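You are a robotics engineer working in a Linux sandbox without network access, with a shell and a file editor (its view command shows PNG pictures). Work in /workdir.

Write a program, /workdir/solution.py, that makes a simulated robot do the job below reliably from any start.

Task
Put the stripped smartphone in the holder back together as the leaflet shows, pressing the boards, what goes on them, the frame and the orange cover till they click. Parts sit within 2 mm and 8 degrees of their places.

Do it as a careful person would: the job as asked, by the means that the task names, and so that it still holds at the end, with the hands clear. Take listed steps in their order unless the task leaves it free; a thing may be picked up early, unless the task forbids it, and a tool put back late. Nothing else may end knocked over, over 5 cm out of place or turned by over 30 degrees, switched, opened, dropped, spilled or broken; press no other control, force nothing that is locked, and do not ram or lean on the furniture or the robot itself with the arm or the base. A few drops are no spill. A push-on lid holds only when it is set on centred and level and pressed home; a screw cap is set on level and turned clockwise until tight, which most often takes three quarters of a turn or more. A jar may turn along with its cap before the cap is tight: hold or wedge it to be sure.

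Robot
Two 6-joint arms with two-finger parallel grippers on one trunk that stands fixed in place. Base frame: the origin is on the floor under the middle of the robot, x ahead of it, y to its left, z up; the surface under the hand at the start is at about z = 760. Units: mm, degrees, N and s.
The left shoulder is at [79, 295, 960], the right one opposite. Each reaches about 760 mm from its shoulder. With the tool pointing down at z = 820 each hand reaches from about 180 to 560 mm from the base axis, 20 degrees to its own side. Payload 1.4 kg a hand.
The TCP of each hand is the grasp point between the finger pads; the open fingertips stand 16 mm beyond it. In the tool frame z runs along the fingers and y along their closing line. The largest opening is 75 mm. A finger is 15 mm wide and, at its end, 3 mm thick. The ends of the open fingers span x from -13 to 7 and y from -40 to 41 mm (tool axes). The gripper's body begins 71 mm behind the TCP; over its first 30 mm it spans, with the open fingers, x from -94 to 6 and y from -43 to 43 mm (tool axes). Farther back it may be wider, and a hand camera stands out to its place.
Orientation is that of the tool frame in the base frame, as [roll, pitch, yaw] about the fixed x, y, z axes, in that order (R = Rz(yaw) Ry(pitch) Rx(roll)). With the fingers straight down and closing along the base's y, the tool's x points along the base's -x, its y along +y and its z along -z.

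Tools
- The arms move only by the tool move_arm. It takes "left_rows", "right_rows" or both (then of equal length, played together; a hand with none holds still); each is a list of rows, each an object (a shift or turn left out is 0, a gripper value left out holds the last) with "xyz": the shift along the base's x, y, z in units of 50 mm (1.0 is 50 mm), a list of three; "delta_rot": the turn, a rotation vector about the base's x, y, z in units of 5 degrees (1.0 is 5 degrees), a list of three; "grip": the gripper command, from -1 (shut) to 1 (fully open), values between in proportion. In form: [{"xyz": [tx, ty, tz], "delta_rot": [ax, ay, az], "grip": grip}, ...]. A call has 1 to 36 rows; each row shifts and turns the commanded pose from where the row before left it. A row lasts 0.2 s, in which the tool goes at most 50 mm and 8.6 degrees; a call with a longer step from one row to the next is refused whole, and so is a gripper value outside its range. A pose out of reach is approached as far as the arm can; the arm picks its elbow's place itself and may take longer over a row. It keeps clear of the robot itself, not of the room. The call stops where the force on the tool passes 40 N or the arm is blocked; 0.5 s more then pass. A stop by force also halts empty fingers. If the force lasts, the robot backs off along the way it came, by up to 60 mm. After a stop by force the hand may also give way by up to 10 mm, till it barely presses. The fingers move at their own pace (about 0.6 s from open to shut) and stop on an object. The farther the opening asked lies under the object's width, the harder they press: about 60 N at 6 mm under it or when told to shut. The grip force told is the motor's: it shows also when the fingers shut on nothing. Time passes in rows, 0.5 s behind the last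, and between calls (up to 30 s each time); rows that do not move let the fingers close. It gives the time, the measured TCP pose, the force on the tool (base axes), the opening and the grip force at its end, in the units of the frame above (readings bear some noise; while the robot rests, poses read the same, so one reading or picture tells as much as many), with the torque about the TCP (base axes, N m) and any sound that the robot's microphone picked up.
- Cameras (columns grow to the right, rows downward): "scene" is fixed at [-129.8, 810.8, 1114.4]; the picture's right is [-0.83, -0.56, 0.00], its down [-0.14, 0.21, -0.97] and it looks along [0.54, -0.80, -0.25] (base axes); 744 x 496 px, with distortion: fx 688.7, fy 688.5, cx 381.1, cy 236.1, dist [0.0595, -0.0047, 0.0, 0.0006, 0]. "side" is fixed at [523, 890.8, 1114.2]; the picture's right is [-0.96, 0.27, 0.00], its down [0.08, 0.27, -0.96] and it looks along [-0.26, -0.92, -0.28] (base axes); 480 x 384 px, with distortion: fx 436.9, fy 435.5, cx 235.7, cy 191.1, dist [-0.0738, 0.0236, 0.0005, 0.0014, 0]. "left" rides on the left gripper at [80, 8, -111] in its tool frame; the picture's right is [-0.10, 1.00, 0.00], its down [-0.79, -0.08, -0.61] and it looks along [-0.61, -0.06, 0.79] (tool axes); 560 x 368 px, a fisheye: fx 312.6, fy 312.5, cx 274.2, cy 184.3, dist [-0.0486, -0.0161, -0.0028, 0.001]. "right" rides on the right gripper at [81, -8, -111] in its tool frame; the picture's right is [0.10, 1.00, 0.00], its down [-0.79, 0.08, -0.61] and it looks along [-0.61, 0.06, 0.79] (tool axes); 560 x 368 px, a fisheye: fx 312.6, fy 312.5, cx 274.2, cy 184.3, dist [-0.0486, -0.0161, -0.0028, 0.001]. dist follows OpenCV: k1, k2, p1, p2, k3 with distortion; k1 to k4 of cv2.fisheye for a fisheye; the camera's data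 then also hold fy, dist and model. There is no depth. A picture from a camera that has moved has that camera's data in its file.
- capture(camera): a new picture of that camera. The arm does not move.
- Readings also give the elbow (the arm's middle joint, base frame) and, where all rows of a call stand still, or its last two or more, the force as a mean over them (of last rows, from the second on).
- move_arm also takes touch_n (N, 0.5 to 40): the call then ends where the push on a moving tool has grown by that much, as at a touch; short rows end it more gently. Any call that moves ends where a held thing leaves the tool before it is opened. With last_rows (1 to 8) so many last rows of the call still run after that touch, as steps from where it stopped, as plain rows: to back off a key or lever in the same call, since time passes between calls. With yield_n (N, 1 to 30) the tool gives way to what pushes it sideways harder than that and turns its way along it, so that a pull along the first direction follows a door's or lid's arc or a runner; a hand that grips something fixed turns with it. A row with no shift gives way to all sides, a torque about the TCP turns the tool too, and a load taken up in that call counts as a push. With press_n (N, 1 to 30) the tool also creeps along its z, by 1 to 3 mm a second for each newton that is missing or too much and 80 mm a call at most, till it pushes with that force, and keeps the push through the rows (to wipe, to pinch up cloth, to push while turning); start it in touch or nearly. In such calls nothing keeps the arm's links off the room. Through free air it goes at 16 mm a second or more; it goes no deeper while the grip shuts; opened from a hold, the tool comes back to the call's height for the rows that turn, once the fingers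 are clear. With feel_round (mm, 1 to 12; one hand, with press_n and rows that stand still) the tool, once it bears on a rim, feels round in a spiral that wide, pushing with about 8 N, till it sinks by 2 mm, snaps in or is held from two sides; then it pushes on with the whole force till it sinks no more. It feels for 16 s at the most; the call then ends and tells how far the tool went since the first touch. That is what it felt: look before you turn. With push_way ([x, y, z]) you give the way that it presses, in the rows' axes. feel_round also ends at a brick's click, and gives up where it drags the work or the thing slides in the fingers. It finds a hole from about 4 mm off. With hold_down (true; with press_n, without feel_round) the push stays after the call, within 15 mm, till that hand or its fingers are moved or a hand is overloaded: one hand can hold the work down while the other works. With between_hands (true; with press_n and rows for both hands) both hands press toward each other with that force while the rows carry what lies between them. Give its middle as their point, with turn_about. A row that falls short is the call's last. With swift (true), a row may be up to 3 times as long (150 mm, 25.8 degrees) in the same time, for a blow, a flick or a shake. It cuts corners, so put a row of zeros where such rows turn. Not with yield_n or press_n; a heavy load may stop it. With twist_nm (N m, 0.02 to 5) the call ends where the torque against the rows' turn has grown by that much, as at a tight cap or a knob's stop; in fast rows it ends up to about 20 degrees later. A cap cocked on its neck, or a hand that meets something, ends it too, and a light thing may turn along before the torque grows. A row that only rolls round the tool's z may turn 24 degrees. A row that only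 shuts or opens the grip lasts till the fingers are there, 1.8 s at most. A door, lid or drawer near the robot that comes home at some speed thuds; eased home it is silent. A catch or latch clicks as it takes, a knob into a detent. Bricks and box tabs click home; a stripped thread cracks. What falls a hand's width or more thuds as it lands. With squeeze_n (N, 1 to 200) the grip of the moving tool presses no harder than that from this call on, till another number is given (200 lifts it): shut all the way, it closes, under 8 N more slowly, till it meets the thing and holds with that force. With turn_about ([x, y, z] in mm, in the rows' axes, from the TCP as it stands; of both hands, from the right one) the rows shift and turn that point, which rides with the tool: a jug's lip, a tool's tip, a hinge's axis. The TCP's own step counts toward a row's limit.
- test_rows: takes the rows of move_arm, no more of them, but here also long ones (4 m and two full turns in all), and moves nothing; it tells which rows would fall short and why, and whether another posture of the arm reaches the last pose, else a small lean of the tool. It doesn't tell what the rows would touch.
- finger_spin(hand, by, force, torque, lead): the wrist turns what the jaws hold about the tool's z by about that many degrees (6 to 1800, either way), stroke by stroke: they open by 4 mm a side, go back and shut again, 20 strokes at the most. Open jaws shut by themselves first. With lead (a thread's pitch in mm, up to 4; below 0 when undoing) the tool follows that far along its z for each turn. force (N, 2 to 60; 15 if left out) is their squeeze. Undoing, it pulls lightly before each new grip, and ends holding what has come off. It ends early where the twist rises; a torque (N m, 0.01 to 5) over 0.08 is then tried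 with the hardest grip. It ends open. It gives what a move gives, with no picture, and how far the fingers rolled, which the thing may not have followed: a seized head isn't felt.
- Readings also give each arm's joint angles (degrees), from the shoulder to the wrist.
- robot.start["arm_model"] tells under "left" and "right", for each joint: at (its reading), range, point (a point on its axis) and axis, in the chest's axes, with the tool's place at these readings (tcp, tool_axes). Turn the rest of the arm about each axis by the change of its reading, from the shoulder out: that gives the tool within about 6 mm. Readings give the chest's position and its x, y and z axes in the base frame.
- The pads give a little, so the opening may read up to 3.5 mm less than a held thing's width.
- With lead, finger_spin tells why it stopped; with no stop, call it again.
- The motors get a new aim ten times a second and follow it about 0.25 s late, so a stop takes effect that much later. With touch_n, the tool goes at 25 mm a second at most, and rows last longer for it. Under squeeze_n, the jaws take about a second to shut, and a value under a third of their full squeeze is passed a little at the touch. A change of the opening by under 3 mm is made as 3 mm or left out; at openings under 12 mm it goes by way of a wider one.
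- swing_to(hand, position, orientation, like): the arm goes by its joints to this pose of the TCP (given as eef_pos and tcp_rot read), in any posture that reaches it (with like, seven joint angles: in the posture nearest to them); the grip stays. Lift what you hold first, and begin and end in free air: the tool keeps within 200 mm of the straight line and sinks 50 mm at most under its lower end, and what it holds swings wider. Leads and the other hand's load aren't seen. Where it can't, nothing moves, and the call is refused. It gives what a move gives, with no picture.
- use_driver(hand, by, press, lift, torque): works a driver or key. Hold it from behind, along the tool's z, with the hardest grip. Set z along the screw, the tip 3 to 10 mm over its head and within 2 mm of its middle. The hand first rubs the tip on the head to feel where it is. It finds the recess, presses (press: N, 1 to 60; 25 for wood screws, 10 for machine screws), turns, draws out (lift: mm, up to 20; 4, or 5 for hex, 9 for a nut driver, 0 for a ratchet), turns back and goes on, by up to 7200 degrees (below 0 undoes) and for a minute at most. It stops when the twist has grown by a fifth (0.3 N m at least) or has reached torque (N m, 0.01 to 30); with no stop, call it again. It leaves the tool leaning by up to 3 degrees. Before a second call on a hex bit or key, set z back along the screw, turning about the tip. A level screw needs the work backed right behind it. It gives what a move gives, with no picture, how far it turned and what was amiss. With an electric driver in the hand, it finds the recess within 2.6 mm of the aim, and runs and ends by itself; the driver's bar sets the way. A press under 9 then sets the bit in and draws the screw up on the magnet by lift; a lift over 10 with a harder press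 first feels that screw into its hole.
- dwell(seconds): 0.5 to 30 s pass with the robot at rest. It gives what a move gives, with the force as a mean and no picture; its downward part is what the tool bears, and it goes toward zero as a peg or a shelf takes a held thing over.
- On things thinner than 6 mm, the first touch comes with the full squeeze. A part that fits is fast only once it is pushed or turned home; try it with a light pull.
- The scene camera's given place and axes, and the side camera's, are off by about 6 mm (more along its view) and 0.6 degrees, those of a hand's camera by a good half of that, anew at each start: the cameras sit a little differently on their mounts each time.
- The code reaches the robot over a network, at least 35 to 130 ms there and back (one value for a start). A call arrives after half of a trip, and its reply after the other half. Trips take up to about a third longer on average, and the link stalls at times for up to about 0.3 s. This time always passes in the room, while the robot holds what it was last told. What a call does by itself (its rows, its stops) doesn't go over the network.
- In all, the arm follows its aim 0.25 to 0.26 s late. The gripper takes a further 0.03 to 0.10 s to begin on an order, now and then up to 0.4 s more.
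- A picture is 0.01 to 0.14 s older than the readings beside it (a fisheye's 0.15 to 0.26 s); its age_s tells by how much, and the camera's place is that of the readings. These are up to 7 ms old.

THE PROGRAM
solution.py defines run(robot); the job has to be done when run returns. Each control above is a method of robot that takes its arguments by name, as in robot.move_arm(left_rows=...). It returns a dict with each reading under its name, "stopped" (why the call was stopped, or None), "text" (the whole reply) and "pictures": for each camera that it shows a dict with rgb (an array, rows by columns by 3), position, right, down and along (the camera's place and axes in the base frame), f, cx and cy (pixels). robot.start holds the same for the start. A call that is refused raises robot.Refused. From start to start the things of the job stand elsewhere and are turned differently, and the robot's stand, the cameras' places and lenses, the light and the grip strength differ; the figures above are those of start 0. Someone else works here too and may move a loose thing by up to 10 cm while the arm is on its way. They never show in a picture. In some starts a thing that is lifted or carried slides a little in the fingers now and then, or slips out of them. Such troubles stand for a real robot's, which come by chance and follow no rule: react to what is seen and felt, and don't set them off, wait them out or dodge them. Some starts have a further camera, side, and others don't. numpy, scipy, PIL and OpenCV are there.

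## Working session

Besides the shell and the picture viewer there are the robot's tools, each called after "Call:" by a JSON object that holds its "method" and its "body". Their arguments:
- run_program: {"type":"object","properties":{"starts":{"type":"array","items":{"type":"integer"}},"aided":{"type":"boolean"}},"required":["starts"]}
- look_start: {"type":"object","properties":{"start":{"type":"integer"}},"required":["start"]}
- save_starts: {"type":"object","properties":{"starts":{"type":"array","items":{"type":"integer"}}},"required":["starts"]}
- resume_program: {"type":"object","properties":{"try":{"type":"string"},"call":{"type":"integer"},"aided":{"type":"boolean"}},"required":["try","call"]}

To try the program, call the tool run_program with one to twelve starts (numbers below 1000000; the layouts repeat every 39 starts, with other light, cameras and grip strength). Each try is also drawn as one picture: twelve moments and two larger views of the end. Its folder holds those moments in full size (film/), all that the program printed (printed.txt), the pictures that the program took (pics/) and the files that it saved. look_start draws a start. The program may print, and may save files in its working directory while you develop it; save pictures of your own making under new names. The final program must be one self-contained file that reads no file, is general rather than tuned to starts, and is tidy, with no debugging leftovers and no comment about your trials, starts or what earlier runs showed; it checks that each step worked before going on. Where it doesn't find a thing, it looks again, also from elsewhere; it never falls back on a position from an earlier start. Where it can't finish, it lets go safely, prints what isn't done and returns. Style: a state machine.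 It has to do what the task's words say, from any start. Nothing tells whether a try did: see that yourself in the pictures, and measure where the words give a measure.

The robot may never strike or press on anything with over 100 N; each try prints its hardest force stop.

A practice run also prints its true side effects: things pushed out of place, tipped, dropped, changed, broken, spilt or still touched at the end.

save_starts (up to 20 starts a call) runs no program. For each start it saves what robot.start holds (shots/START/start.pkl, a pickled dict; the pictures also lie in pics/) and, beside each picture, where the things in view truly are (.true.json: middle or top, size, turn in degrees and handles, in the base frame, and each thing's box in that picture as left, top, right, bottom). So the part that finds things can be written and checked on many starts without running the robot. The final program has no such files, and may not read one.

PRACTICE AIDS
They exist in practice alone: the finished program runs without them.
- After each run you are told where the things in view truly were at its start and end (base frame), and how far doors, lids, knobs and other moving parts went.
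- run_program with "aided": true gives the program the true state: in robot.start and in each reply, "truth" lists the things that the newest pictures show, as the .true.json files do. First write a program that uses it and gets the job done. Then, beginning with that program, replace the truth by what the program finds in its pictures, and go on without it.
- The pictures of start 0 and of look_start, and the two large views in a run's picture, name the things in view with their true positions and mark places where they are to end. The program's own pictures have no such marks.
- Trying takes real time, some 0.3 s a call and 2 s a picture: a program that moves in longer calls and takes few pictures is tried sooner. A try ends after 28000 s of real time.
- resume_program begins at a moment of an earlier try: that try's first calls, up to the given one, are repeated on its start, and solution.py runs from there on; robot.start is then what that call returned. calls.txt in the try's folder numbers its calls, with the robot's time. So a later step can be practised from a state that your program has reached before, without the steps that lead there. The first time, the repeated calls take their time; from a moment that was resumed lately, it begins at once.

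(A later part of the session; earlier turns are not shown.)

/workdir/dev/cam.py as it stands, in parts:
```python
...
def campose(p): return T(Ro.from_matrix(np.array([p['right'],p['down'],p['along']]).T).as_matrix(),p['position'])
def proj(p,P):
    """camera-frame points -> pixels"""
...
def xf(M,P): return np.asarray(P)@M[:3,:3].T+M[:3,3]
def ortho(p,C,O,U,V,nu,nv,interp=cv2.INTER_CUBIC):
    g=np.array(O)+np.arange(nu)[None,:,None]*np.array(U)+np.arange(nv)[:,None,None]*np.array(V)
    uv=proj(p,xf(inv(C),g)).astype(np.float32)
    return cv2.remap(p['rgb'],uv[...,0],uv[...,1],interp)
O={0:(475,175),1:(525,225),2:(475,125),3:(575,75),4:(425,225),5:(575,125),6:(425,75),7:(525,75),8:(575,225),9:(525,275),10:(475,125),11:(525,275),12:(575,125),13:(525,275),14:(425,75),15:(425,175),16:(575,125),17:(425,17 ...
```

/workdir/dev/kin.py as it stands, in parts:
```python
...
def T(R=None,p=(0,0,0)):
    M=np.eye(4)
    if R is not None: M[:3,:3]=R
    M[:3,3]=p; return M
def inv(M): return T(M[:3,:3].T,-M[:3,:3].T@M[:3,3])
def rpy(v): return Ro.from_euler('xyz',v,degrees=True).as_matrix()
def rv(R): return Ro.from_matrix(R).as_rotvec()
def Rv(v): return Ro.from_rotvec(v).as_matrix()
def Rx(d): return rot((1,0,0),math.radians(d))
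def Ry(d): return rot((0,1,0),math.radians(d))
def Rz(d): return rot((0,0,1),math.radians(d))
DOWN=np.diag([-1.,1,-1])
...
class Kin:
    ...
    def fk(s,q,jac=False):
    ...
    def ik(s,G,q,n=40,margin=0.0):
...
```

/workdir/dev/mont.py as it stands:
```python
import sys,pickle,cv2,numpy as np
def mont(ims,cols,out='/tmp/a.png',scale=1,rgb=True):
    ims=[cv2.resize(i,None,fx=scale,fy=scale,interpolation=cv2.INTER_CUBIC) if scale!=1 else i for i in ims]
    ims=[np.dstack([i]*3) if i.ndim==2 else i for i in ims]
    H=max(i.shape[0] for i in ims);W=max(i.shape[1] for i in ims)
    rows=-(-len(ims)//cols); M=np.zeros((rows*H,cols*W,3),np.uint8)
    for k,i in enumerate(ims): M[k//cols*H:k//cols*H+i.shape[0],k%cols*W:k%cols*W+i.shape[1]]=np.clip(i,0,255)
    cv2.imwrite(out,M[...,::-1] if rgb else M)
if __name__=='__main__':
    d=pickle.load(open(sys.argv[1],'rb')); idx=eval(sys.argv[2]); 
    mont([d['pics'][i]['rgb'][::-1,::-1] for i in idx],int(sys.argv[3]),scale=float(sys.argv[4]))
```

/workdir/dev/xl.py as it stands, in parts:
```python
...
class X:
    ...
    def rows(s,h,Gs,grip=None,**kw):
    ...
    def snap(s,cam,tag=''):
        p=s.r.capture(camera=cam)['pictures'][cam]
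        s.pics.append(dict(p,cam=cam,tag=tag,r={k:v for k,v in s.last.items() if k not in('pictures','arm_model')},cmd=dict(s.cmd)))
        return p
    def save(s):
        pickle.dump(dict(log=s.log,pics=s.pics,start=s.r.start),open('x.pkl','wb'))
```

```bash
cd /workdir/dev; cat >> xl.py <<'E'
CAM={'left':np.array([80,8,-111.]),'right':np.array([81,-8,-111.])}
def tool(psi,t,roll=0): return Rz(psi)@Ry(-t)@Rx(roll)@DOWN
HP=np.array([[x,y,z] for x,z in [(0,17),(-13,10),(7,10),(-94,-71),(6,-71),(-94,-130),(105,-100),(100,-90)] for y in(-43,0,43) if not(x>90 and y)])
def clear(G,o,zmin=795):
    P=HP@G[:3,:3].T+G[:3,3]
    d=(P-np.r_[o[0]+68,0,765])@np.array([-0.866,0,0.5])
    return P[:,2].min()>=zmin and d.min()>12
def gojoint(x,h,G,q=None):
    k=x.kin[h]; q0,_=k.ik(x.cmd[h],x.q(h))
    if q is None: q,e=k.ik(G,q0,80)
    n=1
    while True:
        Gs=[k.fk(q0+(q-q0)*i/n) for i in range(n+1)]
        if all(np.linalg.norm(a[:3,3]-b[:3,3])<35 and np.linalg.norm(rv(a[:3,:3]@b[:3,:3].T))<0.14 for a,b in zip(Gs,Gs[1:])): break
        n+=1
    return x.rows(h,Gs[1:])
def solve(x,h,G):
    k=x.kin[h];best=None
    for q6 in (0,-1.4,1.4):
        q0=k.q0.copy();q0[5]=q6;q0[1]=0.9;q0[2]=1.0
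        q,e=k.ik(G,q0,60,margin=0.03)
        if e<0.1: return q
    return None
E
cat > ../solution.py <<'E'
import sys; sys.path.insert(0,'/workdir/dev')
from xl import *
from cam import O
def run(robot):
    x=X(robot); h='left'
    import os; s=int(os.getcwd().split('start')[-1])%39
    o=np.r_[O[s],0.]
    # finger seen from the other hand
    gojoint(x,'right',T(tool(90,55),[300,-20,950]),solve(x,'right',T(tool(90,55),[300,-20,950])))
    gojoint(x,'left',T(tool(0,0),[300,60,900]))
    x.snap('right','finger')
    x.rows(h,[x.cmd[h]]*4,grip=-1); x.snap('right','finger');x.snap('left','shut')
    gojoint(x,'left',T(tool(-90,0),[300,60,900]))
    x.snap('right','finger')
    x.rows(h,[x.cmd[h]]*4,grip=-0.6); x.snap('right','finger');x.snap('left','15')
    gojoint(x,'left',T(tool(0,0),[300,150,950]))
    x.rows(h,[x.cmd[h]]*4,grip=1)
    gojoint(x,'right',T(DOWN,[250,-330,1000]))
    c=o+[5,-140,782]
    for psi in (0,-45,-90,-135,45):
        first=True
        for t in (-20,0,25):
            for dy in (45,0,-45):
                R=tool(psi,t); aim=c+[0,dy,0]
                for back in range(0,80,10):
                    ray=np.array([-0.3,0,0.95]) if t<=0 else np.array([-0.42,0,0.9])
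                    G=T(R,aim-R@(CAM[h]+ray*(140+back)))
                    if clear(G,o,800): break
                else: continue
                q=solve(x,h,G)
                if q is None: continue
                if first: 
                    U=x.cmd[h].copy();U[2,3]+=40;gojoint(x,h,U)
                    U=G.copy();U[2,3]+=40;gojoint(x,h,U,x.kin[h].ik(U,q)[0]);first=False
                gojoint(x,h,G,q);x.rows(h,[x.cmd[h]]);x.snap(h,(psi,t,dy))
                if x.last['stopped']: print(x.last['stopped']); x.save(); return
    x.save(); print(len(x.pics))
E
```

```text
(no output)
```

Call:
{"method": "run_program", "body": {"starts": [28,4]}}

```text
start 28: the program ran to its end; ended at 100 s after 120 calls; force stops 0; side effects: none; picture: runs/009_start28/film.png
truly, at the start (base frame, mm): earpiece middle [463.0, 388.0, 769.0], turned 111.0 degrees; selfie camera middle [287.0, -125.0, 769.0], turned 155.0 degrees; headphone module middle [223.0, 280.0, 769.0], turned -97.0 degrees; vibration motor middle [274.0, 286.0, 769.0], turned -44.0 degrees; slim battery middle [245.0, 15.0, 769.0], turned 140.0 degrees; logic board middle [425.0, 225.0, 776.0], turned -90.0 degrees; charging board middle [440.0, -45.0, 776.0], turned -90.0 degrees; main camera middle [335.0, 230.0, 769.0], turned -177.0 degrees; wide camera middle [238.0, 342.0, 769.0], turned -141.0 degrees; shield can middle [260.0, 225.0, 775.0], turned -90.0 degrees; sim reader middle [260.0, 105.0, 775.0], turned -90.0 degrees; loudspeaker middle [381.0, -100.0, 769.0], turned 119.0 degrees; link strip middle [341.0, 13.0, 769.0], turned 94.0 degrees; connector clip middle [313.0, 15.0, 775.0], turned -90.0 degrees; mid frame middle [354.0, 408.0, 771.0], turned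 -60.0 degrees; rear cover middle [458.0, -207.0, 771.0], turned -119.0 degrees
truly, at the end (base frame, mm): earpiece middle [463.0, 388.0, 769.0], turned 111.0 degrees; selfie camera middle [287.0, -125.0, 769.0], turned 155.0 degrees; headphone module middle [223.0, 280.0, 769.0], turned -97.0 degrees; vibration motor middle [274.0, 286.0, 769.0], turned -44.0 degrees; slim battery middle [245.0, 15.0, 769.0], turned 140.0 degrees; logic board middle [425.0, 225.0, 776.0], turned -90.0 degrees; charging board middle [440.0, -45.0, 776.0], turned -90.0 degrees; main camera middle [335.0, 230.0, 769.0], turned -177.0 degrees; wide camera middle [238.0, 342.0, 769.0], turned -141.0 degrees; shield can middle [260.0, 225.0, 775.0], turned -90.0 degrees; sim reader middle [260.0, 105.0, 775.0], turned -90.0 degrees; loudspeaker middle [381.0, -100.0, 769.0], turned 119.0 degrees; link strip middle [341.0, 13.0, 769.0], turned 94.0 degrees; connector clip middle [313.0, 15.0, 775.0], turned -90.0 degrees; mid frame middle [354.0, 408.0, 771.0], turned -60.0 degrees; rear cover middle [458.0, -207.0, 771.0], turned -119.0 degrees
38

start 4: the program ran to its end; ended at 97 s after 120 calls; force stops 0; side effects: none; picture: runs/009_start4/film.png
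truly, at the start (base frame, mm): earpiece middle [239.0, -95.0, 769.0], turned 141.0 degrees; selfie camera middle [259.0, 274.0, 769.0], turned -8.0 degrees; headphone module middle [242.0, 89.0, 769.0], turned 87.0 degrees; vibration motor middle [347.0, -72.0, 769.0], turned 177.0 degrees; slim battery middle [242.0, -5.0, 769.0], turned 69.0 degrees; logic board middle [425.0, 225.0, 776.0], turned -90.0 degrees; charging board middle [440.0, -45.0, 776.0], turned -90.0 degrees; main camera middle [298.0, -102.0, 769.0], turned 30.0 degrees; wide camera middle [329.0, 406.0, 769.0], turned 25.0 degrees; shield can middle [260.0, 225.0, 775.0], turned -90.0 degrees; sim reader middle [260.0, 105.0, 775.0], turned -90.0 degrees; loudspeaker middle [332.0, 226.0, 769.0], turned -19.0 degrees; link strip middle [389.0, -254.0, 763.0], turned -16.0 degrees; connector clip middle [313.0, 15.0, 775.0], turned -90.0 degrees; mid frame middle [282.0, 339.0, 771.0], turned 14.0 degrees; rear cover middle [424.0, -132.0, 771.0], turned 8.0 degrees
truly, at the end (base frame, mm): earpiece middle [239.0, -95.0, 769.0], turned 141.0 degrees; selfie camera middle [259.0, 274.0, 769.0], turned -8.0 degrees; headphone module middle [242.0, 89.0, 769.0], turned 87.0 degrees; vibration motor middle [347.0, -72.0, 769.0], turned 177.0 degrees; slim battery middle [242.0, -5.0, 769.0], turned 69.0 degrees; logic board middle [425.0, 225.0, 776.0], turned -90.0 degrees; charging board middle [440.0, -45.0, 776.0], turned -90.0 degrees; main camera middle [298.0, -102.0, 769.0], turned 30.0 degrees; wide camera middle [329.0, 406.0, 769.0], turned 25.0 degrees; shield can middle [260.0, 225.0, 775.0], turned -90.0 degrees; sim reader middle [260.0, 105.0, 775.0], turned -90.0 degrees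; loudspeaker middle [332.0, 226.0, 769.0], turned -19.0 degrees; link strip middle [389.0, -254.0, 763.0], turned -16.0 degrees; connector clip middle [313.0, 15.0, 775.0], turned -90.0 degrees; mid frame middle [282.0, 339.0, 771.0], turned 14.0 degrees; rear cover middle [424.0, -132.0, 771.0], turned 8.0 degrees
38
```

```bash
cd /workdir/dev; python3 - <<'E'
import pickle,numpy as np
from mont import mont
d=pickle.load(open('../runs/009_start4/x.pkl','rb'))
g=lambda im:255*(im/255.)**0.5
P=d['pics']
mont([g(P[i]['rgb'][::-1,::-1]) for i in (0,1,3,4,2,5)],3)
print([p['tag'] for p in P]); print([p['r']['left_width'] for p in P[:6]])
E
```

```text
['finger', 'finger', 'shut', 'finger', 'finger', '15', (0, 0, 45), (0, 0, 0), (0, 0, -45), (0, 25, 45), (0, 25, 0), (0, 25, -45), (-45, 0, 45), (-45, 0, 0), (-45, 25, 45), (-45, 25, 0), (-45, 25, -45), (-90, -20, 45), (-90, 0, 45), (-90, 0, 0), (-90, 0, -45), (-90, 25, 45), (-90, 25, 0), (-90, 25, -45), (-135, -20, 45), (-135, -20, 0), (-135, -20, -45), (-135, 0, 45), (-135, 0, 0), (-135, 0, -45), (-135, 25, 0), (-135, 25, -45), (45, 0, 45), (45, 0, 0), (45, 0, -45), (45, 25, 45), (45, 25, 0), (45, 25, -45)]
[75.0, 0.0, 0.0, 0.0, 15.0, 15.0]
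```

View /tmp/a.png

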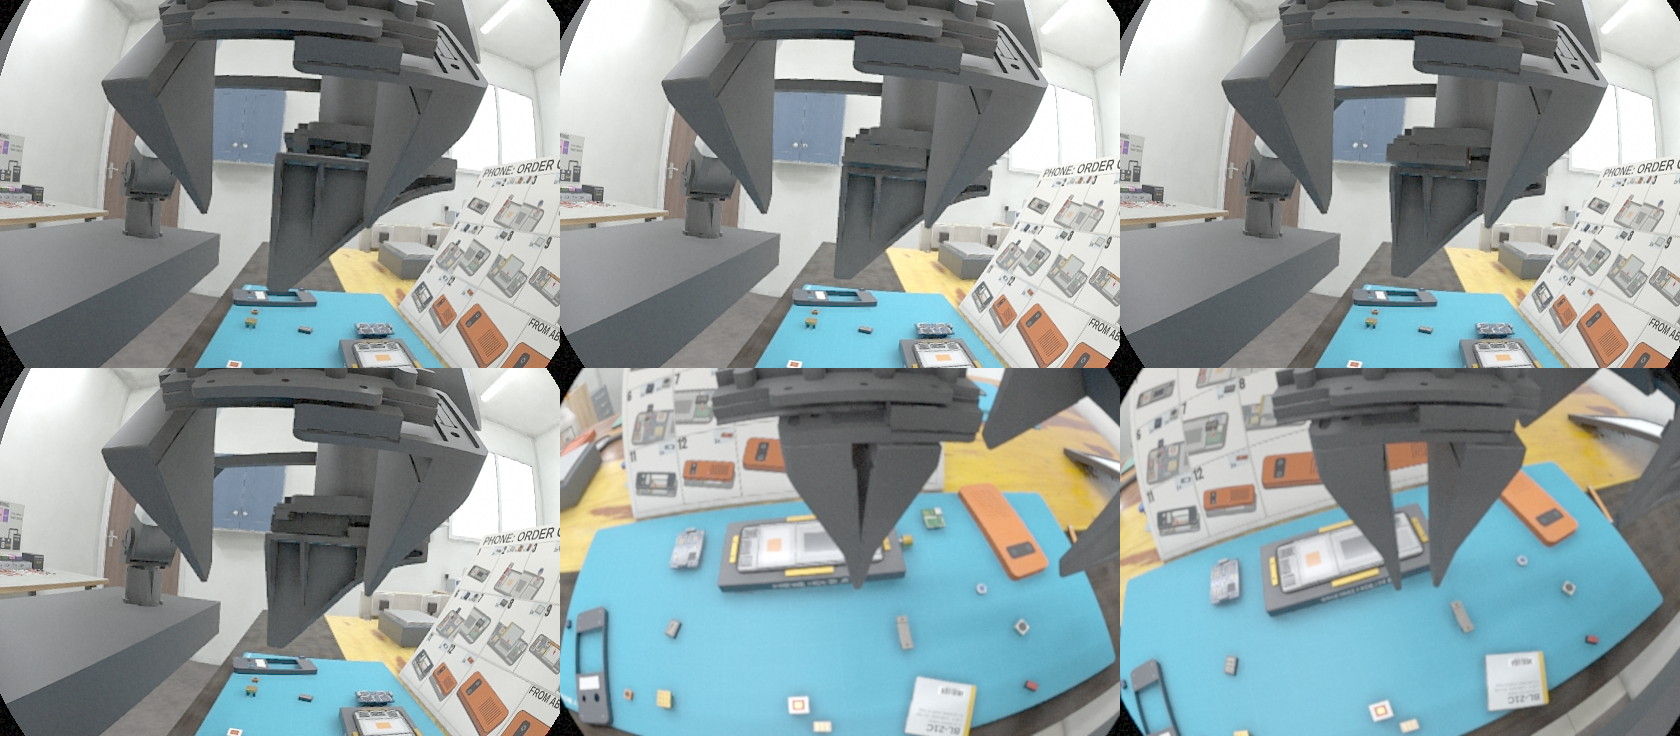

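```bash
cd /workdir/dev; python3 - <<'E'
import pickle,numpy as np
from mont import mont
from cam import *
np.set_printoptions(precision=1,suppress=True,linewidth=200)
d=pickle.load(open('../runs/009_start4/x.pkl','rb'))
g=lambda im:255*(im/255.)**0.5
P=d['pics']
for i in (2,3,5,6,12,20,30):
    p=P[i];M=T(rpy(p['r']['left_tcp_rot']),p['r']['left_eef_pos']);print(i,M[:3,3]-p['cmd']['left'][:3,3],np.degrees(rv(M[:3,:3]@p['cmd']['left'][:3,:3].T)))
print([l['r']['text'].split('\n')[-1] for l in d['log'][2:5]])
print(d['log'][3]['r']['text'][-400:])
ims=[]
for i,y in ((0,-38),(1,0)):
    p=P[i];M=T(rpy(p['r']['left_tcp_rot']),p['r']['left_eef_pos'])
    s=0.2;im=g(ortho(p,campose(p),xf(M,[30,y,-70]),-M[:3,0]*s,M[:3,2]*s,600,550)).astype(np.uint8)
    for k in range(0,600,50): im[:,k,0]=160; im[min(k,549),:,0]=160
    ims.append(im)
mont(ims,2)
E
```

```text
2 [-0.3 -2.6  2.8] [-0.6 -0.5  0.2]
3 [-4.3  2.   3.3] [-0.9 -0.1 75.6]
5 [-4.8  2.4  3.2] [-0.7 -0.1 75.6]
6 [-2.9  1.2  6.8] [-0.5 -0.5 75.1]
12 [-3.   0.7  8.5] [-0.5 -1.  75. ]
20 [-3.7  4.7  3.8] [-0.7 -0.5 74.7]
30 [-4.8  4.   2.6] [22.1 21.5 68.5]
['chest axes: [[1.0, 0.0, 0.0], [0.0, 1.0, 0.0], [0.0, 0.0, 1.0]]', 'chest axes: [[1.0, 0.0, 0.0], [0.0, 1.0, 0.0], [0.0, 0.0, 1.0]]', 'chest axes: [[1.0, 0.0, 0.0], [0.0, 1.0, 0.0], [0.0, 0.0, 1.0]]']
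ht_tcp_rot: [179.3, 54.4, -91.1]
right_force: [1.9, 0.9, 0.8]
right_ft_torque: [-0.08, 0.05, -0.03]
right_width: 75.0
right_grasp_force: 0.0
right_joint angles: [35.1, -1.9, 0.0, 125.5, 17.3, 48.5, -38.8]
right_elbow: [69.1, -292.9, 1223.9]
left joints allow a turn about the tool's z of: [0.0, -90.0]
chest position: [0.0, -0.0, 959.9]
chest axes: [[1.0, 0.0, 0.0], [0.0, 1.0, 0.0], [0.0, 0.0, 1.0]]
```

View /tmp/a.png

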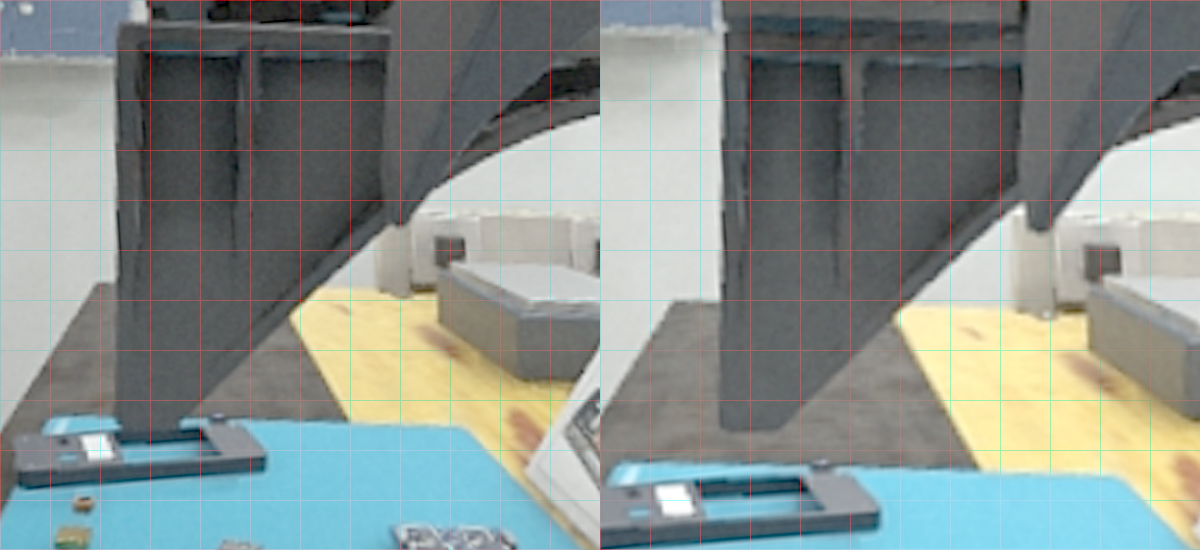

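```bash
cd /workdir/dev; python3 - <<'E'
import pickle,numpy as np
from mont import mont
from cam import *
d=pickle.load(open('../runs/009_start28/x.pkl','rb'))
P=d['pics'];s=0.5
ims=[ortho(p,campose(p),[425+85,225+40,782],[0,-s,0],[-s,0,0],700,320) for p in P[6::2][:15]]
mont(ims,3,scale=0.8)
print([(i,campose(P[i])[:3,3].round().astype(int).tolist()) for i in range(6,38,2)])
E
```

```text
[(6, [425, 48, 950]), (8, [423, -37, 947]), (10, [346, 7, 907]), (12, [369, 72, 941]), (14, [315, 124, 904]), (16, [309, 43, 905]), (18, [341, 130, 928]), (20, [341, 44, 936]), (22, [337, 164, 908]), (24, [329, 152, 937]), (26, [329, 66, 935]), (28, [364, 148, 938]), (30, [417, 201, 910]), (32, [450, 68, 950]), (34, [450, 65, 947]), (36, [396, 92, 897])]
```

View /tmp/a.png

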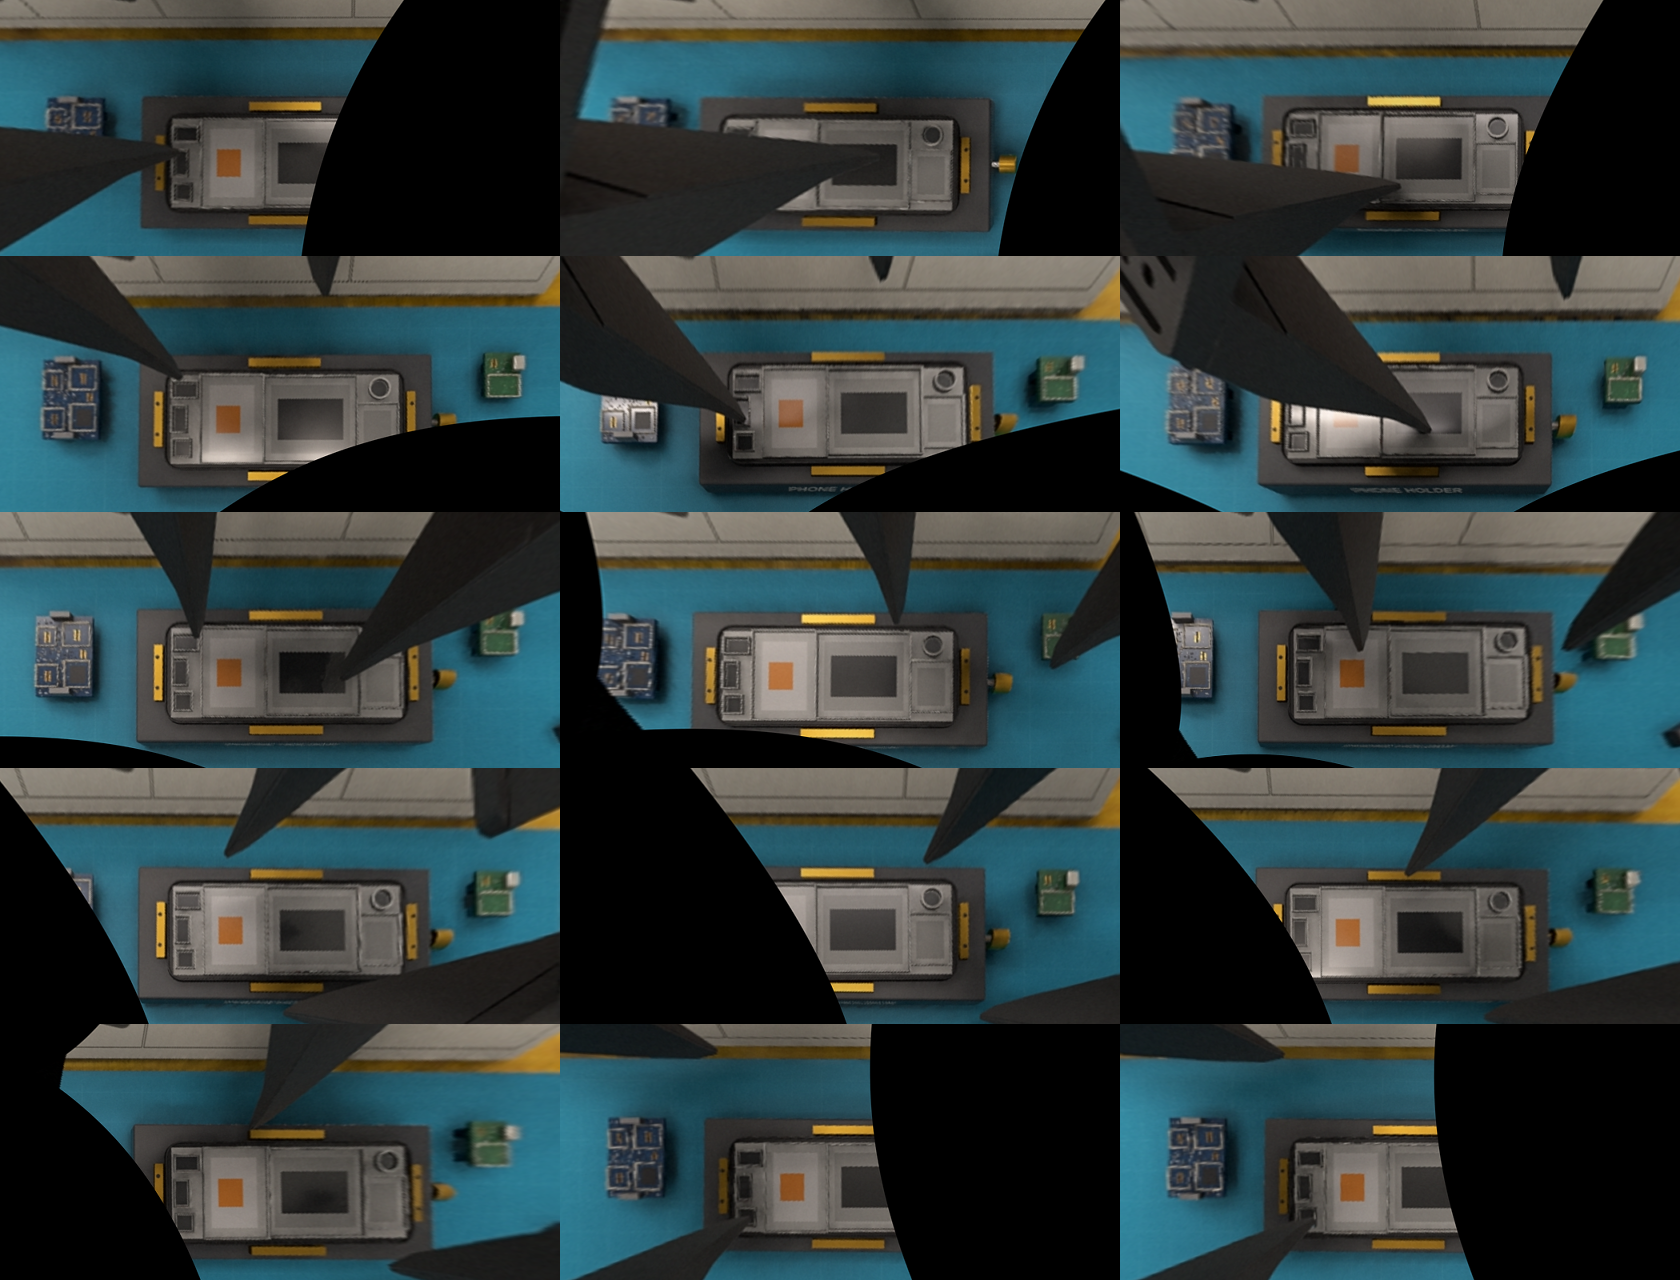

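```bash
cd /workdir/dev; python3 - <<'E'
import pickle,numpy as np
from mont import mont
from cam import *
d=pickle.load(open('../runs/009_start28/x.pkl','rb'))
P=d['pics'];s=0.125
ims=[]
for i in (26,):
    p=P[i]
    im=ortho(p,campose(p),[410+50,90+100,780],[0,-s,0],[-s,0,0],1600,800).astype(np.float32)
    im=im*1.4; im+=0.8*(im-cv2.GaussianBlur(im,(0,0),5)); im=np.clip(im,0,255).astype(np.uint8)
    for k in range(0,1600,80): im[:8,k]=255; im[-8:,k]=255
    for k in range(0,800,80): im[k,:8]=255; im[k,-8:]=255
    ims.append(im)
mont(ims,1)
E
```

```text
(no output)
```

View /tmp/a.png

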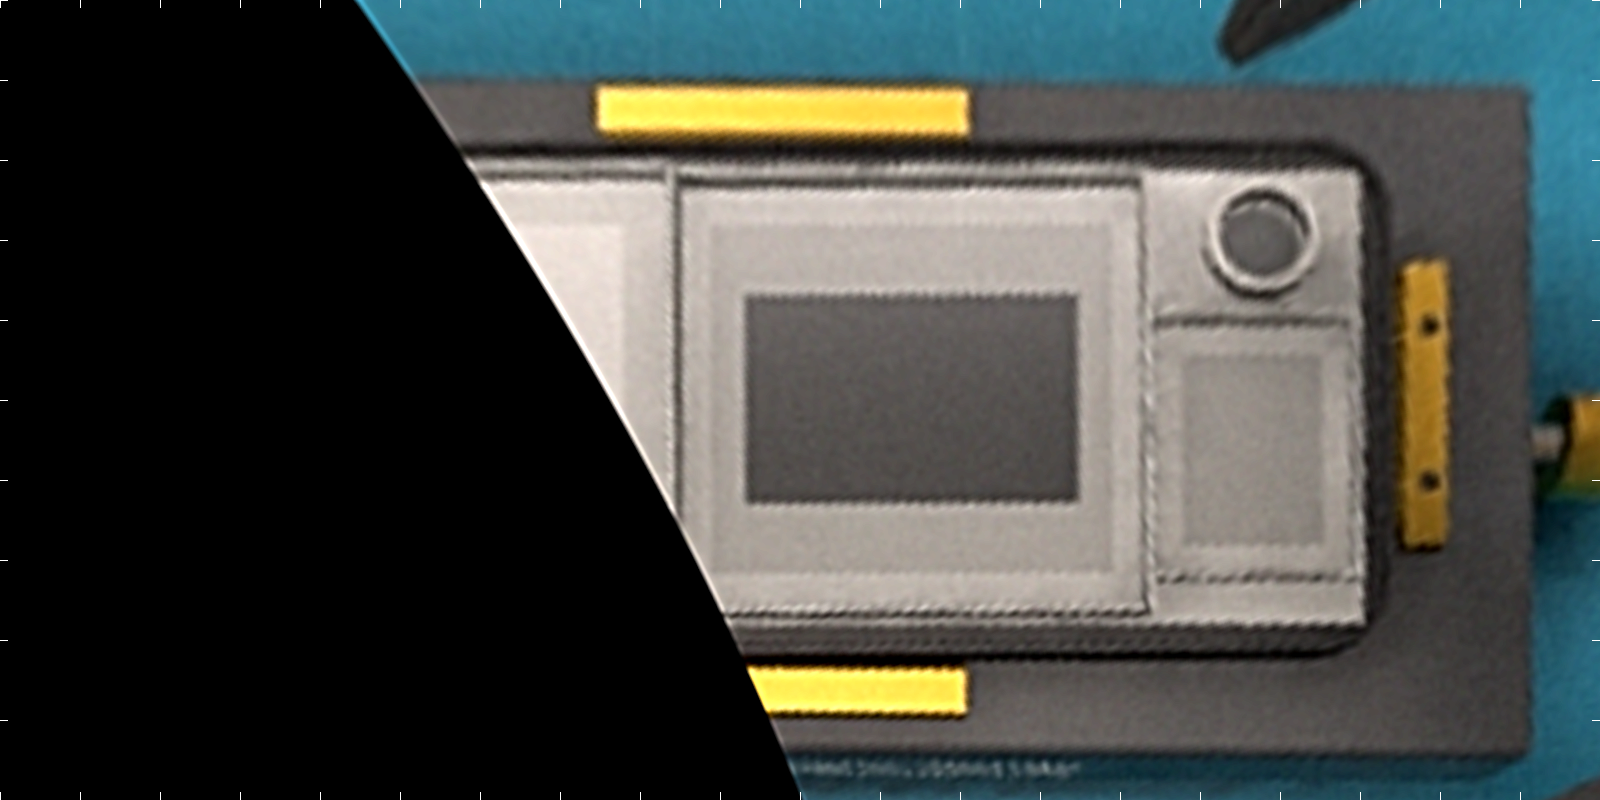

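```bash
cd /workdir/dev; cat > edge.py <<'E'
from cam import *
MAT=np.array([45,130,160.]);YEL=np.array([200,160,40.]);DARK=np.array([65,65,68.]);WOOD=np.array([150,115,50.])
def line(a,b,inward,contrast,gap=2.0,trim=1.0):
    a,b=np.array(a,float),np.array(b,float);L=np.linalg.norm(b-a);d=(b-a)/L
    n=gap if isinstance(gap,int) else max(2,int(round((L-2*trim)/gap))+1)
    P=a+np.linspace(trim,L-trim,n)[:,None]*d
    c=np.array(contrast,float);c=c/(np.linalg.norm(c)+1e-9)
    return np.hstack([P,np.tile(np.r_[d,inward,c],(n,1))])
def rect(x0,x1,y0,y1,z,contrast,n=(2.,2.)):
    return np.vstack([line((x0,y0,z),(x0,y1,z),(1,0,0),contrast,n[1]),line((x1,y0,z),(x1,y1,z),(-1,0,0),contrast,n[1]),
       line((x0,y0,z),(x1,y0,z),(0,1,0),contrast,n[0]),line((x0,y1,z),(x1,y1,z),(0,-1,0),contrast,n[0])])
def frame2d(p,M,E):
    P=xf(M,E[:,:3]);uv=proj(p,P);t=proj(p,P+0.05*E[:,3:6]@M[:3,:3].T)-uv;w=proj(p,P+0.05*E[:,6:9]@M[:3,:3].T)-uv
    t/=np.linalg.norm(t,axis=1)[:,None]+1e-12;n=np.stack([-t[:,1],t[:,0]],1);n*=np.where((n*w).sum(1)<0,-1,1)[:,None]
    return P,uv,t,n
def seek(img,uv,t,n,col,reach):
    s=np.arange(-reach-1,reach+1.01,0.5)
    g=(uv[:,None,None]+s[None,:,None,None]*n[:,None,None]+np.array([-1,0,1.])[None,None,:,None]*t[:,None,None]).astype(np.float32).reshape(len(uv),-1,2)
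    pr=cv2.remap(img,g[...,0],g[...,1],cv2.INTER_CUBIC).reshape(len(uv),len(s),3,3).mean(2)
    d=pr[:,2:]-pr[:,:-2];s=s[1:-1];mag=np.linalg.norm(d,axis=2);al=(d*col[:,None]).sum(2)
    e=np.where(np.abs(col).sum(1)[:,None]>0,np.maximum(al,0)**2/(mag+1e-6),mag)
    peak=(e[:,1:-1]>=e[:,2:])&(e[:,1:-1]>=e[:,:-2])
    sc=np.where(peak,e[:,1:-1],0)*np.exp(-0.5*(s[1:-1]/reach)**2)
    k=sc.argmax(1)+1;i=np.arange(len(uv));a,b,c=e[i,k-1],e[i,k],e[i,k+1]
    off=s[k]+0.25*np.clip((a-c)/(a-2*b+c-1e-9),-1,1)
    return off,np.where(sc.max(1)>0,b,0)
def mount(p):
    return inv(T(rpy(p['r'][p['cam']+'_tcp_rot']),p['r'][p['cam']+'_eef_pos']))@campose(p)
def free_mask(p,Mt,width,margin):
    m=np.zeros(p['rgb'].shape[:2],np.uint8)
    for sg in(-1,1):
        pts=np.array([[x,sg*(width/2+y),z] for x,z,ys in[(6,16,(0,3)),(-6,16,(0,3)),(6,-20,(0,13)),(-40,-20,(0,10)),(6,-60,(0,24)),(-90,-60,(0,20))] for y in ys])
        cv2.fillConvexPoly(m,cv2.convexHull(np.round(proj(p,xf(inv(Mt),pts))).astype(np.int32)),1)
    m[285:]=1
    v,u=np.mgrid[:m.shape[0],:m.shape[1]]
    m=cv2.dilate(m,cv2.getStructuringElement(cv2.MORPH_ELLIPSE,(2*margin+1,)*2))
    m[np.hypot(u-p['cx'],v-p['cy'])>285]=1;m[:4]=1;m[:,:4]=1;m[:,-4:]=1
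    return m==0
def inside(mask,uv):
    u=np.clip(np.round(uv[:,0]).astype(int),0,mask.shape[1]-1);v=np.clip(np.round(uv[:,1]).astype(int),0,mask.shape[0]-1);return mask[v,u]
def jac(p,M,E,n):
    """d(normal offset)/d(model-frame twist)"""
    P=xf(M,E[:,:3]);uv=proj(p,P)
    G=np.stack([((proj(p,P+0.01*M[:3,k])-uv)*n).sum(1)/0.01 for k in range(3)],1)
    return np.hstack([G,np.cross(E[:,:3],G)])
def step(d): return T(Rv(d[3:]),d[:3])
def twist(M): return np.r_[M[:3,3],rv(M[:3,:3])]
def fit(p,img,free,E,M,info,reaches,M0=None):
    M0=M if M0 is None else M0
    for reach in reaches:
        P,uv,t,n=frame2d(p,M,E);ok=inside(free,uv)&(P[:,2]>10)
        if ok.sum()<5: return M,None
        off,st=seek(img,uv[ok],t[ok],n[ok],E[ok,9:12],reach);Jm=jac(p,M,E[ok],n[ok])
        w0=st**2/(st**2+8**2);d=np.zeros(6);e0=twist(inv(M0)@M)
        for it in range(6):
            r=off-Jm@d;w=w0/(1+(r/(reach*(0.6 if it<2 else 0.25)))**2)**2/0.5**2
            H=(Jm*w[:,None]).T@Jm+info;d=np.linalg.solve(H,Jm.T@(w*off)-info@e0)
        M=M@step(d)
    return M,dict(ok=ok,r=r,w=w0,H=H,uv=uv[ok],n=n[ok],off=off,good=np.mean((np.abs(r)<0.8)&(st>4)))
E
cat > ba.py <<'E'
from edge import *
from mont import mont
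import pickle
np.set_printoptions(precision=2,suppress=True,linewidth=200)
par=dict(jl=23,ji=33.3,jo=39.3,el=18,ei=77,eo=83,hx=42,hy=93,hz=-1.0,dx0=-13,dx1=13,dy0=-37,dy1=4.5,dz=2,ox0=-8,ox1=8,oy0=27,oy1=42,oz=2,mf=80,mn=-190,ml=325,mr=-330,mz=-14.)
def model(q):
    y=YEL-DARK;b=DARK-MAT
    E=[rect(q['ji'],q['jo'],-q['jl'],q['jl'],0,y,(3,20)),rect(-q['jo'],-q['ji'],-q['jl'],q['jl'],0,y,(3,20)),
       rect(-q['el'],q['el'],q['ei'],q['eo'],0,y,(16,3)),rect(-q['el'],q['el'],-q['eo'],-q['ei'],0,y,(16,3)),
       rect(q['dx0'],q['dx1'],q['dy0'],q['dy1'],q['dz'],(-1,-1,-1),(10,16)),rect(q['ox0'],q['ox1'],q['oy0'],q['oy1'],q['oz'],(0.1,-.5,-1),(6,6)),
       line((q['hx'],-q['hy'],q['hz']),(q['hx'],q['hy'],q['hz']),(-1,0,0),b,50),
       line((-q['hx'],-q['hy'],q['hz']),(q['hx'],-q['hy'],q['hz']),(0,1,0),b,25),line((-q['hx'],q['hy'],q['hz']),(q['hx'],q['hy'],q['hz']),(0,-1,0),b,25),
       line((q['mf'],q['mr'],q['mz']),(q['mf'],q['ml'],q['mz']),(-1,0,0),MAT-WOOD,100,15),line((q['mn'],q['mr'],q['mz']),(q['mn'],q['ml'],q['mz']),(1,0,0),MAT-DARK,100,15),
       line((q['mn'],q['ml'],q['mz']),(q['mf'],q['ml'],q['mz']),(0,-1,0),MAT-DARK,40,15),line((q['mn'],q['mr'],q['mz']),(q['mf'],q['mr'],q['mz']),(0,1,0),MAT-DARK,40,15)]
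    return np.vstack(E),np.concatenate([[i]*len(e) for i,e in enumerate(E)])
def coarse(p,C,Hc,free):
    s=1.0;im=ortho(p,C,Hc+[80,130,0],[0,-s,0],[-s,0,0],260,160,cv2.INTER_LINEAR).astype(np.float32)
    y=np.clip((im[...,1]-im[...,2])/(im.sum(2)+30)*4,0,1)
    tp=np.zeros((100,200),np.float32)
    for x0,x1,y0,y1 in[(33,39,-23,23),(-39,-33,-23,23),(-18,18,77,83),(-18,18,-83,-77)]: tp[50-x1:50-x0,100-y1:100-y0]=1
    tp=cv2.GaussianBlur(tp,(0,0),1)-cv2.GaussianBlur(tp,(0,0),4)
    r=cv2.matchTemplate(y,tp,cv2.TM_CCORR)[15:46,15:46];v,u=np.unravel_index(r.argmax(),r.shape)
    return Hc+[15-v,15-u,0]
if __name__=='__main__':
    V=[]
    for f,s in (('009_start28',28),('009_start4',4),('006_start2',2)):
        for p in pickle.load(open(f'../runs/{f}/x.pkl','rb'))['pics']:
            if p['cam']!='left' or p['tag'] in('leaf',): continue
            C=campose(p);Hc=np.r_[O[s],781]+[-15,-135,0];free=free_mask(p,mount(p),p['r']['left_width'],14);img=p['rgb'].astype(np.float32)
            M0=inv(C)@T(None,coarse(p,C,Hc,free));E,g=model(par)
            M,inf=fit(p,img,free,E[g<9],M0,np.diag(1/np.array([5,5,5,.03,.03,.03])**2),(8,6,4,3,2))
            V.append(dict(p=p,img=img,free=free,M=M,M0=M0,s=s,Hc=Hc))
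    keys=[k for k in par if k not in('eo',)]
    for it,reach in enumerate((10,8,5,3,2,2,1.5,1.5)):
        E,g=model(par);dE=[(model(dict(par,**{k:par[k]+0.01}))[0][:,:3]-E[:,:3])/0.01 for k in keys]
        S=np.eye(len(keys))*0.01;b=np.zeros(len(keys));st=[];res=[]
        for v in V:
            p,M=v['p'],v['M'];P,uv,t,n=frame2d(p,M,E);c=inv(M)[:3,3]
            ok=inside(v['free'],uv)&(P[:,2]>10)&~((g==7)&(c[1]<-93))&~((g==8)&(c[1]>93))&~((g==6)&(c[0]>40))&~((g==9)&(c[2]/(par['mf']-c[0])<0.5)&(np.abs(E[:,1])<200))
            off,s_=seek(v['img'],uv[ok],t[ok],n[ok],E[ok,9:12],2.5*(it<3)*(0)+reach);Jm=jac(p,M,E[ok],n[ok]);Jp=np.stack([(Jm[:,:3]*d[ok]).sum(1) for d in dE],1)
            w=s_**2/(s_**2+64)/(1+(off/(reach*np.where(g[ok]>=9,0.6,0.3)))**2)**2
            if it<2: w=np.where(g[ok]>=9,w*0.2,w)
            A=(Jm*w[:,None]).T@Jm+np.diag(0.01/np.array([5,5,5,.03,.03,.03])**2);B=(Jm*w[:,None]).T@Jp;Ai=np.linalg.inv(A);ga=Jm.T@(w*off)
            S+=(Jp*w[:,None]).T@Jp-B.T@Ai@B;b+=Jp.T@(w*off)-B.T@Ai@ga;st.append((Ai,B,ga));res.append(np.median(np.abs(off)))
        d=np.linalg.solve(S,b)
        for k,x in zip(keys,d): par[k]+=x
        for v,(Ai,B,ga) in zip(V,st): v['M']=v['M']@step(Ai@(ga-B@d))
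        print(it,np.median(res),np.max(res))
    print({k:round(float(x),2) for k,x in par.items()})
    for v,r in zip(V,res): v['res']=r; del v['img']
    pickle.dump((par,V),open('ba.pkl','wb'))
    for v in V[::3]:
        D=campose(v['p'])@v['M'];print(v['s'],round(v['res'],2),D[:3,3]-np.r_[O[v['s']],0],np.degrees(rv(D[:3,:3])))
E
time python3 ba.py
```

```text
0 0.651453693804781 2.5439498202587902
1 0.2495807656246551 1.728546944178422
2 0.19338879649929575 1.5462901996274385
3 0.16630945375050843 1.3310802571667881
4 0.15735772278143417 0.9565834802850111
5 0.15313555999549633 0.9192820627383818
6 0.1506248333689798 0.946241086874593
7 0.15133935939260088 0.9613660492579487
{'jl': 23.06, 'ji': 33.51, 'jo': 38.99, 'el': 17.64, 'ei': 77.52, 'eo': 83.0, 'hx': 43.28, 'hy': 95.38, 'hz': -4.03, 'dx0': -13.09, 'dx1': 12.87, 'dy0': -37.07, 'dy1': 4.25, 'dz': 0.24, 'ox0': -8.94, 'ox1': 8.43, 'oy0': 28.14, 'oy1': 43.32, 'oz': 0.16, 'mf': 86.96, 'mn': -207.07, 'ml': 361.23, 'mr': -360.87, 'mz': -21.38}
28 0.26 [  -6.12 -136.96  771.35] [ 0.02  0.96 -0.09]
28 0.12 [ -17.72 -135.82  779.31] [-0.44  0.87 -0.23]
28 0.14 [ -13.16 -135.96  780.74] [-0.43  0.43 -0.38]
28 0.15 [ -17.41 -136.16  780.17] [-0.11  0.71 -0.21]
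28 0.2 [ -12.81 -135.98  781.18] [-0.37  0.74 -0.19]
28 0.16 [ -16.77 -136.79  780.59] [ 0.    0.91 -0.23]
28 0.18 [ -15.24 -140.8   781.42] [-0.12  0.71 -0.31]
28 0.15 [ -14.65 -136.49  780.24] [ 0.34  0.67 -0.17]
28 0.16 [ -16.89 -138.25  779.7 ] [ 0.04  0.61 -0.3 ]
28 0.16 [ -20.55 -136.72  783.12] [-0.03  0.95 -0.33]
28 0.14 [ -17.52 -139.74  779.04] [-0.68  0.75 -0.15]
28 0.26 [ -14.66 -144.06  782.99] [-0.88  0.7  -0.44]
4 0.11 [  -8.95 -135.41  770.23] [-0.51 -0.86  0.47]
4 0.16 [  -3.02 -134.34  779.  ] [-0.85 -1.52  0.45]
4 0.15 [  -7.76 -141.63  770.96] [-0.42 -0.79  0.53]
4 0.21 [  -4.01 -144.72  778.65] [-0.76 -0.65  0.45]
4 0.16 [ -10.43 -147.4   773.24] [-0.35 -0.62  0.4 ]
4 0.19 [ -10.94 -153.05  777.07] [-0.08 -0.39  0.17]
4 0.66 [ -20.53 -139.05  783.29] [0.84 1.3  1.25]
4 0.13 [ -16.64 -150.2   773.84] [-0.05 -0.68  0.3 ]
4 0.11 [ -23.39 -149.66  776.77] [ 0.31 -0.05 -0.08]
4 0.12 [ -11.67 -135.75  769.58] [-0.17 -1.06  0.16]
4 0.1 [  -6.56 -137.21  778.79] [-0.06 -1.49  0.27]
2 0.2 [  -3.24 -135.73  780.65] [ 0.22  0.49 -1.86]
real	0m12.898s
user	0m9.920s
sys	0m3.073s
```

```bash
cd /workdir/dev; cat > cal.py <<'E'
from edge import *
import pickle
from scipy.optimize import least_squares
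np.set_printoptions(precision=2,suppress=True,linewidth=200)
par,V=pickle.load(open('ba.pkl','rb'))
V=[v for v in V if v['res']<0.22 and v['s']!=2]
K={s:Kin(pickle.load(open(f'../shots/{s}/start.pkl','rb')),'left') for s in (28,4)}
for v in V:
    r=v['p']['r'];v['q'],_=K[v['s']].ik(T(rpy(r['left_tcp_rot']),r['left_eef_pos']),np.radians(np.array(r['left_joint angles'])[J]));v['mt']=mount(v['p'])
    v['qc'],_=K[v['s']].ik(v['p']['cmd']['left'],v['q'])
def res(x,full=False):
    out=[]
    for v in V:
        i=4+12*(v['s']==4);M=v['M'].copy();M[:3,3]*=x[0]
        C=K[v['s']].fk(v['q']+x[i:i+6]*0.01745)@v['mt']@step(x[i+6:i+12]*[1,1,1,.01745,.01745,.01745])
        D=C@M;out.append(np.r_[D[:3,3]-np.r_[O[v['s']],0]-x[1:4],np.degrees(rv(D[:3,:3]))])
    out=np.array(out)
    if full: return out
    return np.r_[(out*[1,1,1,5,5,5]).ravel(),np.tile([1,1,1,1,1,1,.4,.4,.4,3,3,3],2)*x[4:]]
x=least_squares(res,np.r_[1,-15,-138,780,np.zeros(24)]).x
print(x[:4],x[4:16],x[16:]);R=res(x,True);print(R.std(0))
for v,r in list(zip(V,R))[:30]: print(v['s'],np.degrees(v['q']).round(),r)
E
python3 cal.py
```

```text
[   0.93  -16.9  -134.56  782.96] [-0.07 -0.47  1.6  -1.56  0.4   0.03  1.22 -0.65  6.24 -0.25  0.02 -0.05] [-0.65  0.44  0.09  0.33 -0.36 -1.02  4.3  -0.63 -1.77 -0.28  0.3   0.16]
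[0.73 1.17 0.7  0.19 0.18 0.12]
28 [42. 23. 95. 62. 90. 26.] [ 1.32 -0.34 -2.16 -0.16  0.21 -0.15]
28 [18. 40. 83. 56. 90. 92.] [ 1.34  0.9  -1.03 -0.03  0.23  0.16]
28 [23. 42. 80. 57. 90. 97.] [ 0.4  -0.96 -0.36 -0.02  0.2  -0.08]
28 [ 28.  47.  71.  61.  90. 102.] [ 0.97 -1.07  0.13 -0.08  0.15 -0.11]
28 [ 24.  21. 124.  11.  99.  96.] [ 0.5   2.18  0.05 -0.11 -0.29  0.15]
28 [ 30.  23. 120.  14. 102. 101.] [-0.53 -0.21  0.3  -0.15 -0.24  0.01]
28 [ 36.  28. 113.  18. 104. 107.] [-0.13 -0.22  0.42 -0.27 -0.17 -0.02]
28 [22. 46. 73. 59. 90. 52.] [ 1.21  0.75 -0.59  0.09 -0.01  0.15]
28 [27. 51. 65. 63. 90. 56.] [ 0.37 -1.34 -0.13  0.13 -0.09 -0.06]
28 [ 16.  26. 116.  15.  78.  48.] [-0.04  1.14 -0.4  -0.06 -0.12  0.2 ]
28 [ 22.  27. 114.  16.  82.  53.] [-0.76 -0.92  0.07 -0.03 -0.01  0.2 ]
28 [ 28.  30. 108.  18.  84.  59.] [-0.63 -0.74  0.25 -0.21 -0.02  0.2 ]
28 [ 35.  61.  51.  79. 106.  21.] [-0.16 -0.06  0.97  0.44  0.33 -0.19]
28 [28. 47. 76. 58. 90. 12.] [ 1.11  0.9   0.48 -0.03 -0.08  0.16]
28 [32. 51. 66. 62. 90. 16.] [-0.05 -0.62  0.33 -0.    0.1  -0.09]
28 [37. 59. 52. 68. 90. 21.] [ 0.63 -1.03  0.75 -0.03  0.03 -0.04]
28 [16. 38. 95. 39. 65.  1.] [ 0.32  1.9  -0.56  0.14 -0.02  0.19]
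28 [21. 39. 93. 39. 66.  7.] [-0.72 -0.52 -0.19 -0.02 -0.01 -0.01]
28 [26. 42. 87. 39. 67. 12.] [-0.42 -0.42  0.24 -0.11 -0.06 -0.02]
28 [ 41.  39.  92.  47. 109. -20.] [-0.18  0.03  0.19  0.15 -0.22 -0.06]
28 [ 46.  45.  82.  53. 109. -16.] [ 0.08  0.03  1.02  0.06 -0.01 -0.1 ]
28 [ 49.  53.  66.  61. 109. -12.] [ 0.33 -0.22  1.44 -0.08 -0.02 -0.14]
28 [ 32.  41.  87.  53.  90. -29.] [ 0.85  1.24  0.21 -0.12 -0.15  0.01]
28 [ 37.  44.  78.  57.  90. -25.] [-0.31 -0.1   0.16 -0.13 -0.06 -0.16]
28 [ 41.  51.  66.  62.  90. -20.] [ 0.27 -0.58  0.75 -0.14  0.02 -0.12]
28 [ 24.  55.  62.  72.  67. -38.] [-0.52  1.17  0.56 -0.05  0.34 -0.06]
28 [ 29.  60.  52.  74.  67. -34.] [-0.48  0.08  1.03 -0.09  0.33 -0.15]
28 [ 16.  32.  97.  51.  87. 118.] [-0.09 -0.4  -1.11 -0.04  0.24 -0.01]
28 [ 16.  32.  97.  50.  87. 118.] [-0.28 -0.61 -1.15 -0.03  0.23 -0.05]
28 [ 16.  33.  97.  51.  87. 118.] [-0.33 -0.72 -0.93 -0.17  0.23 -0.01]
```

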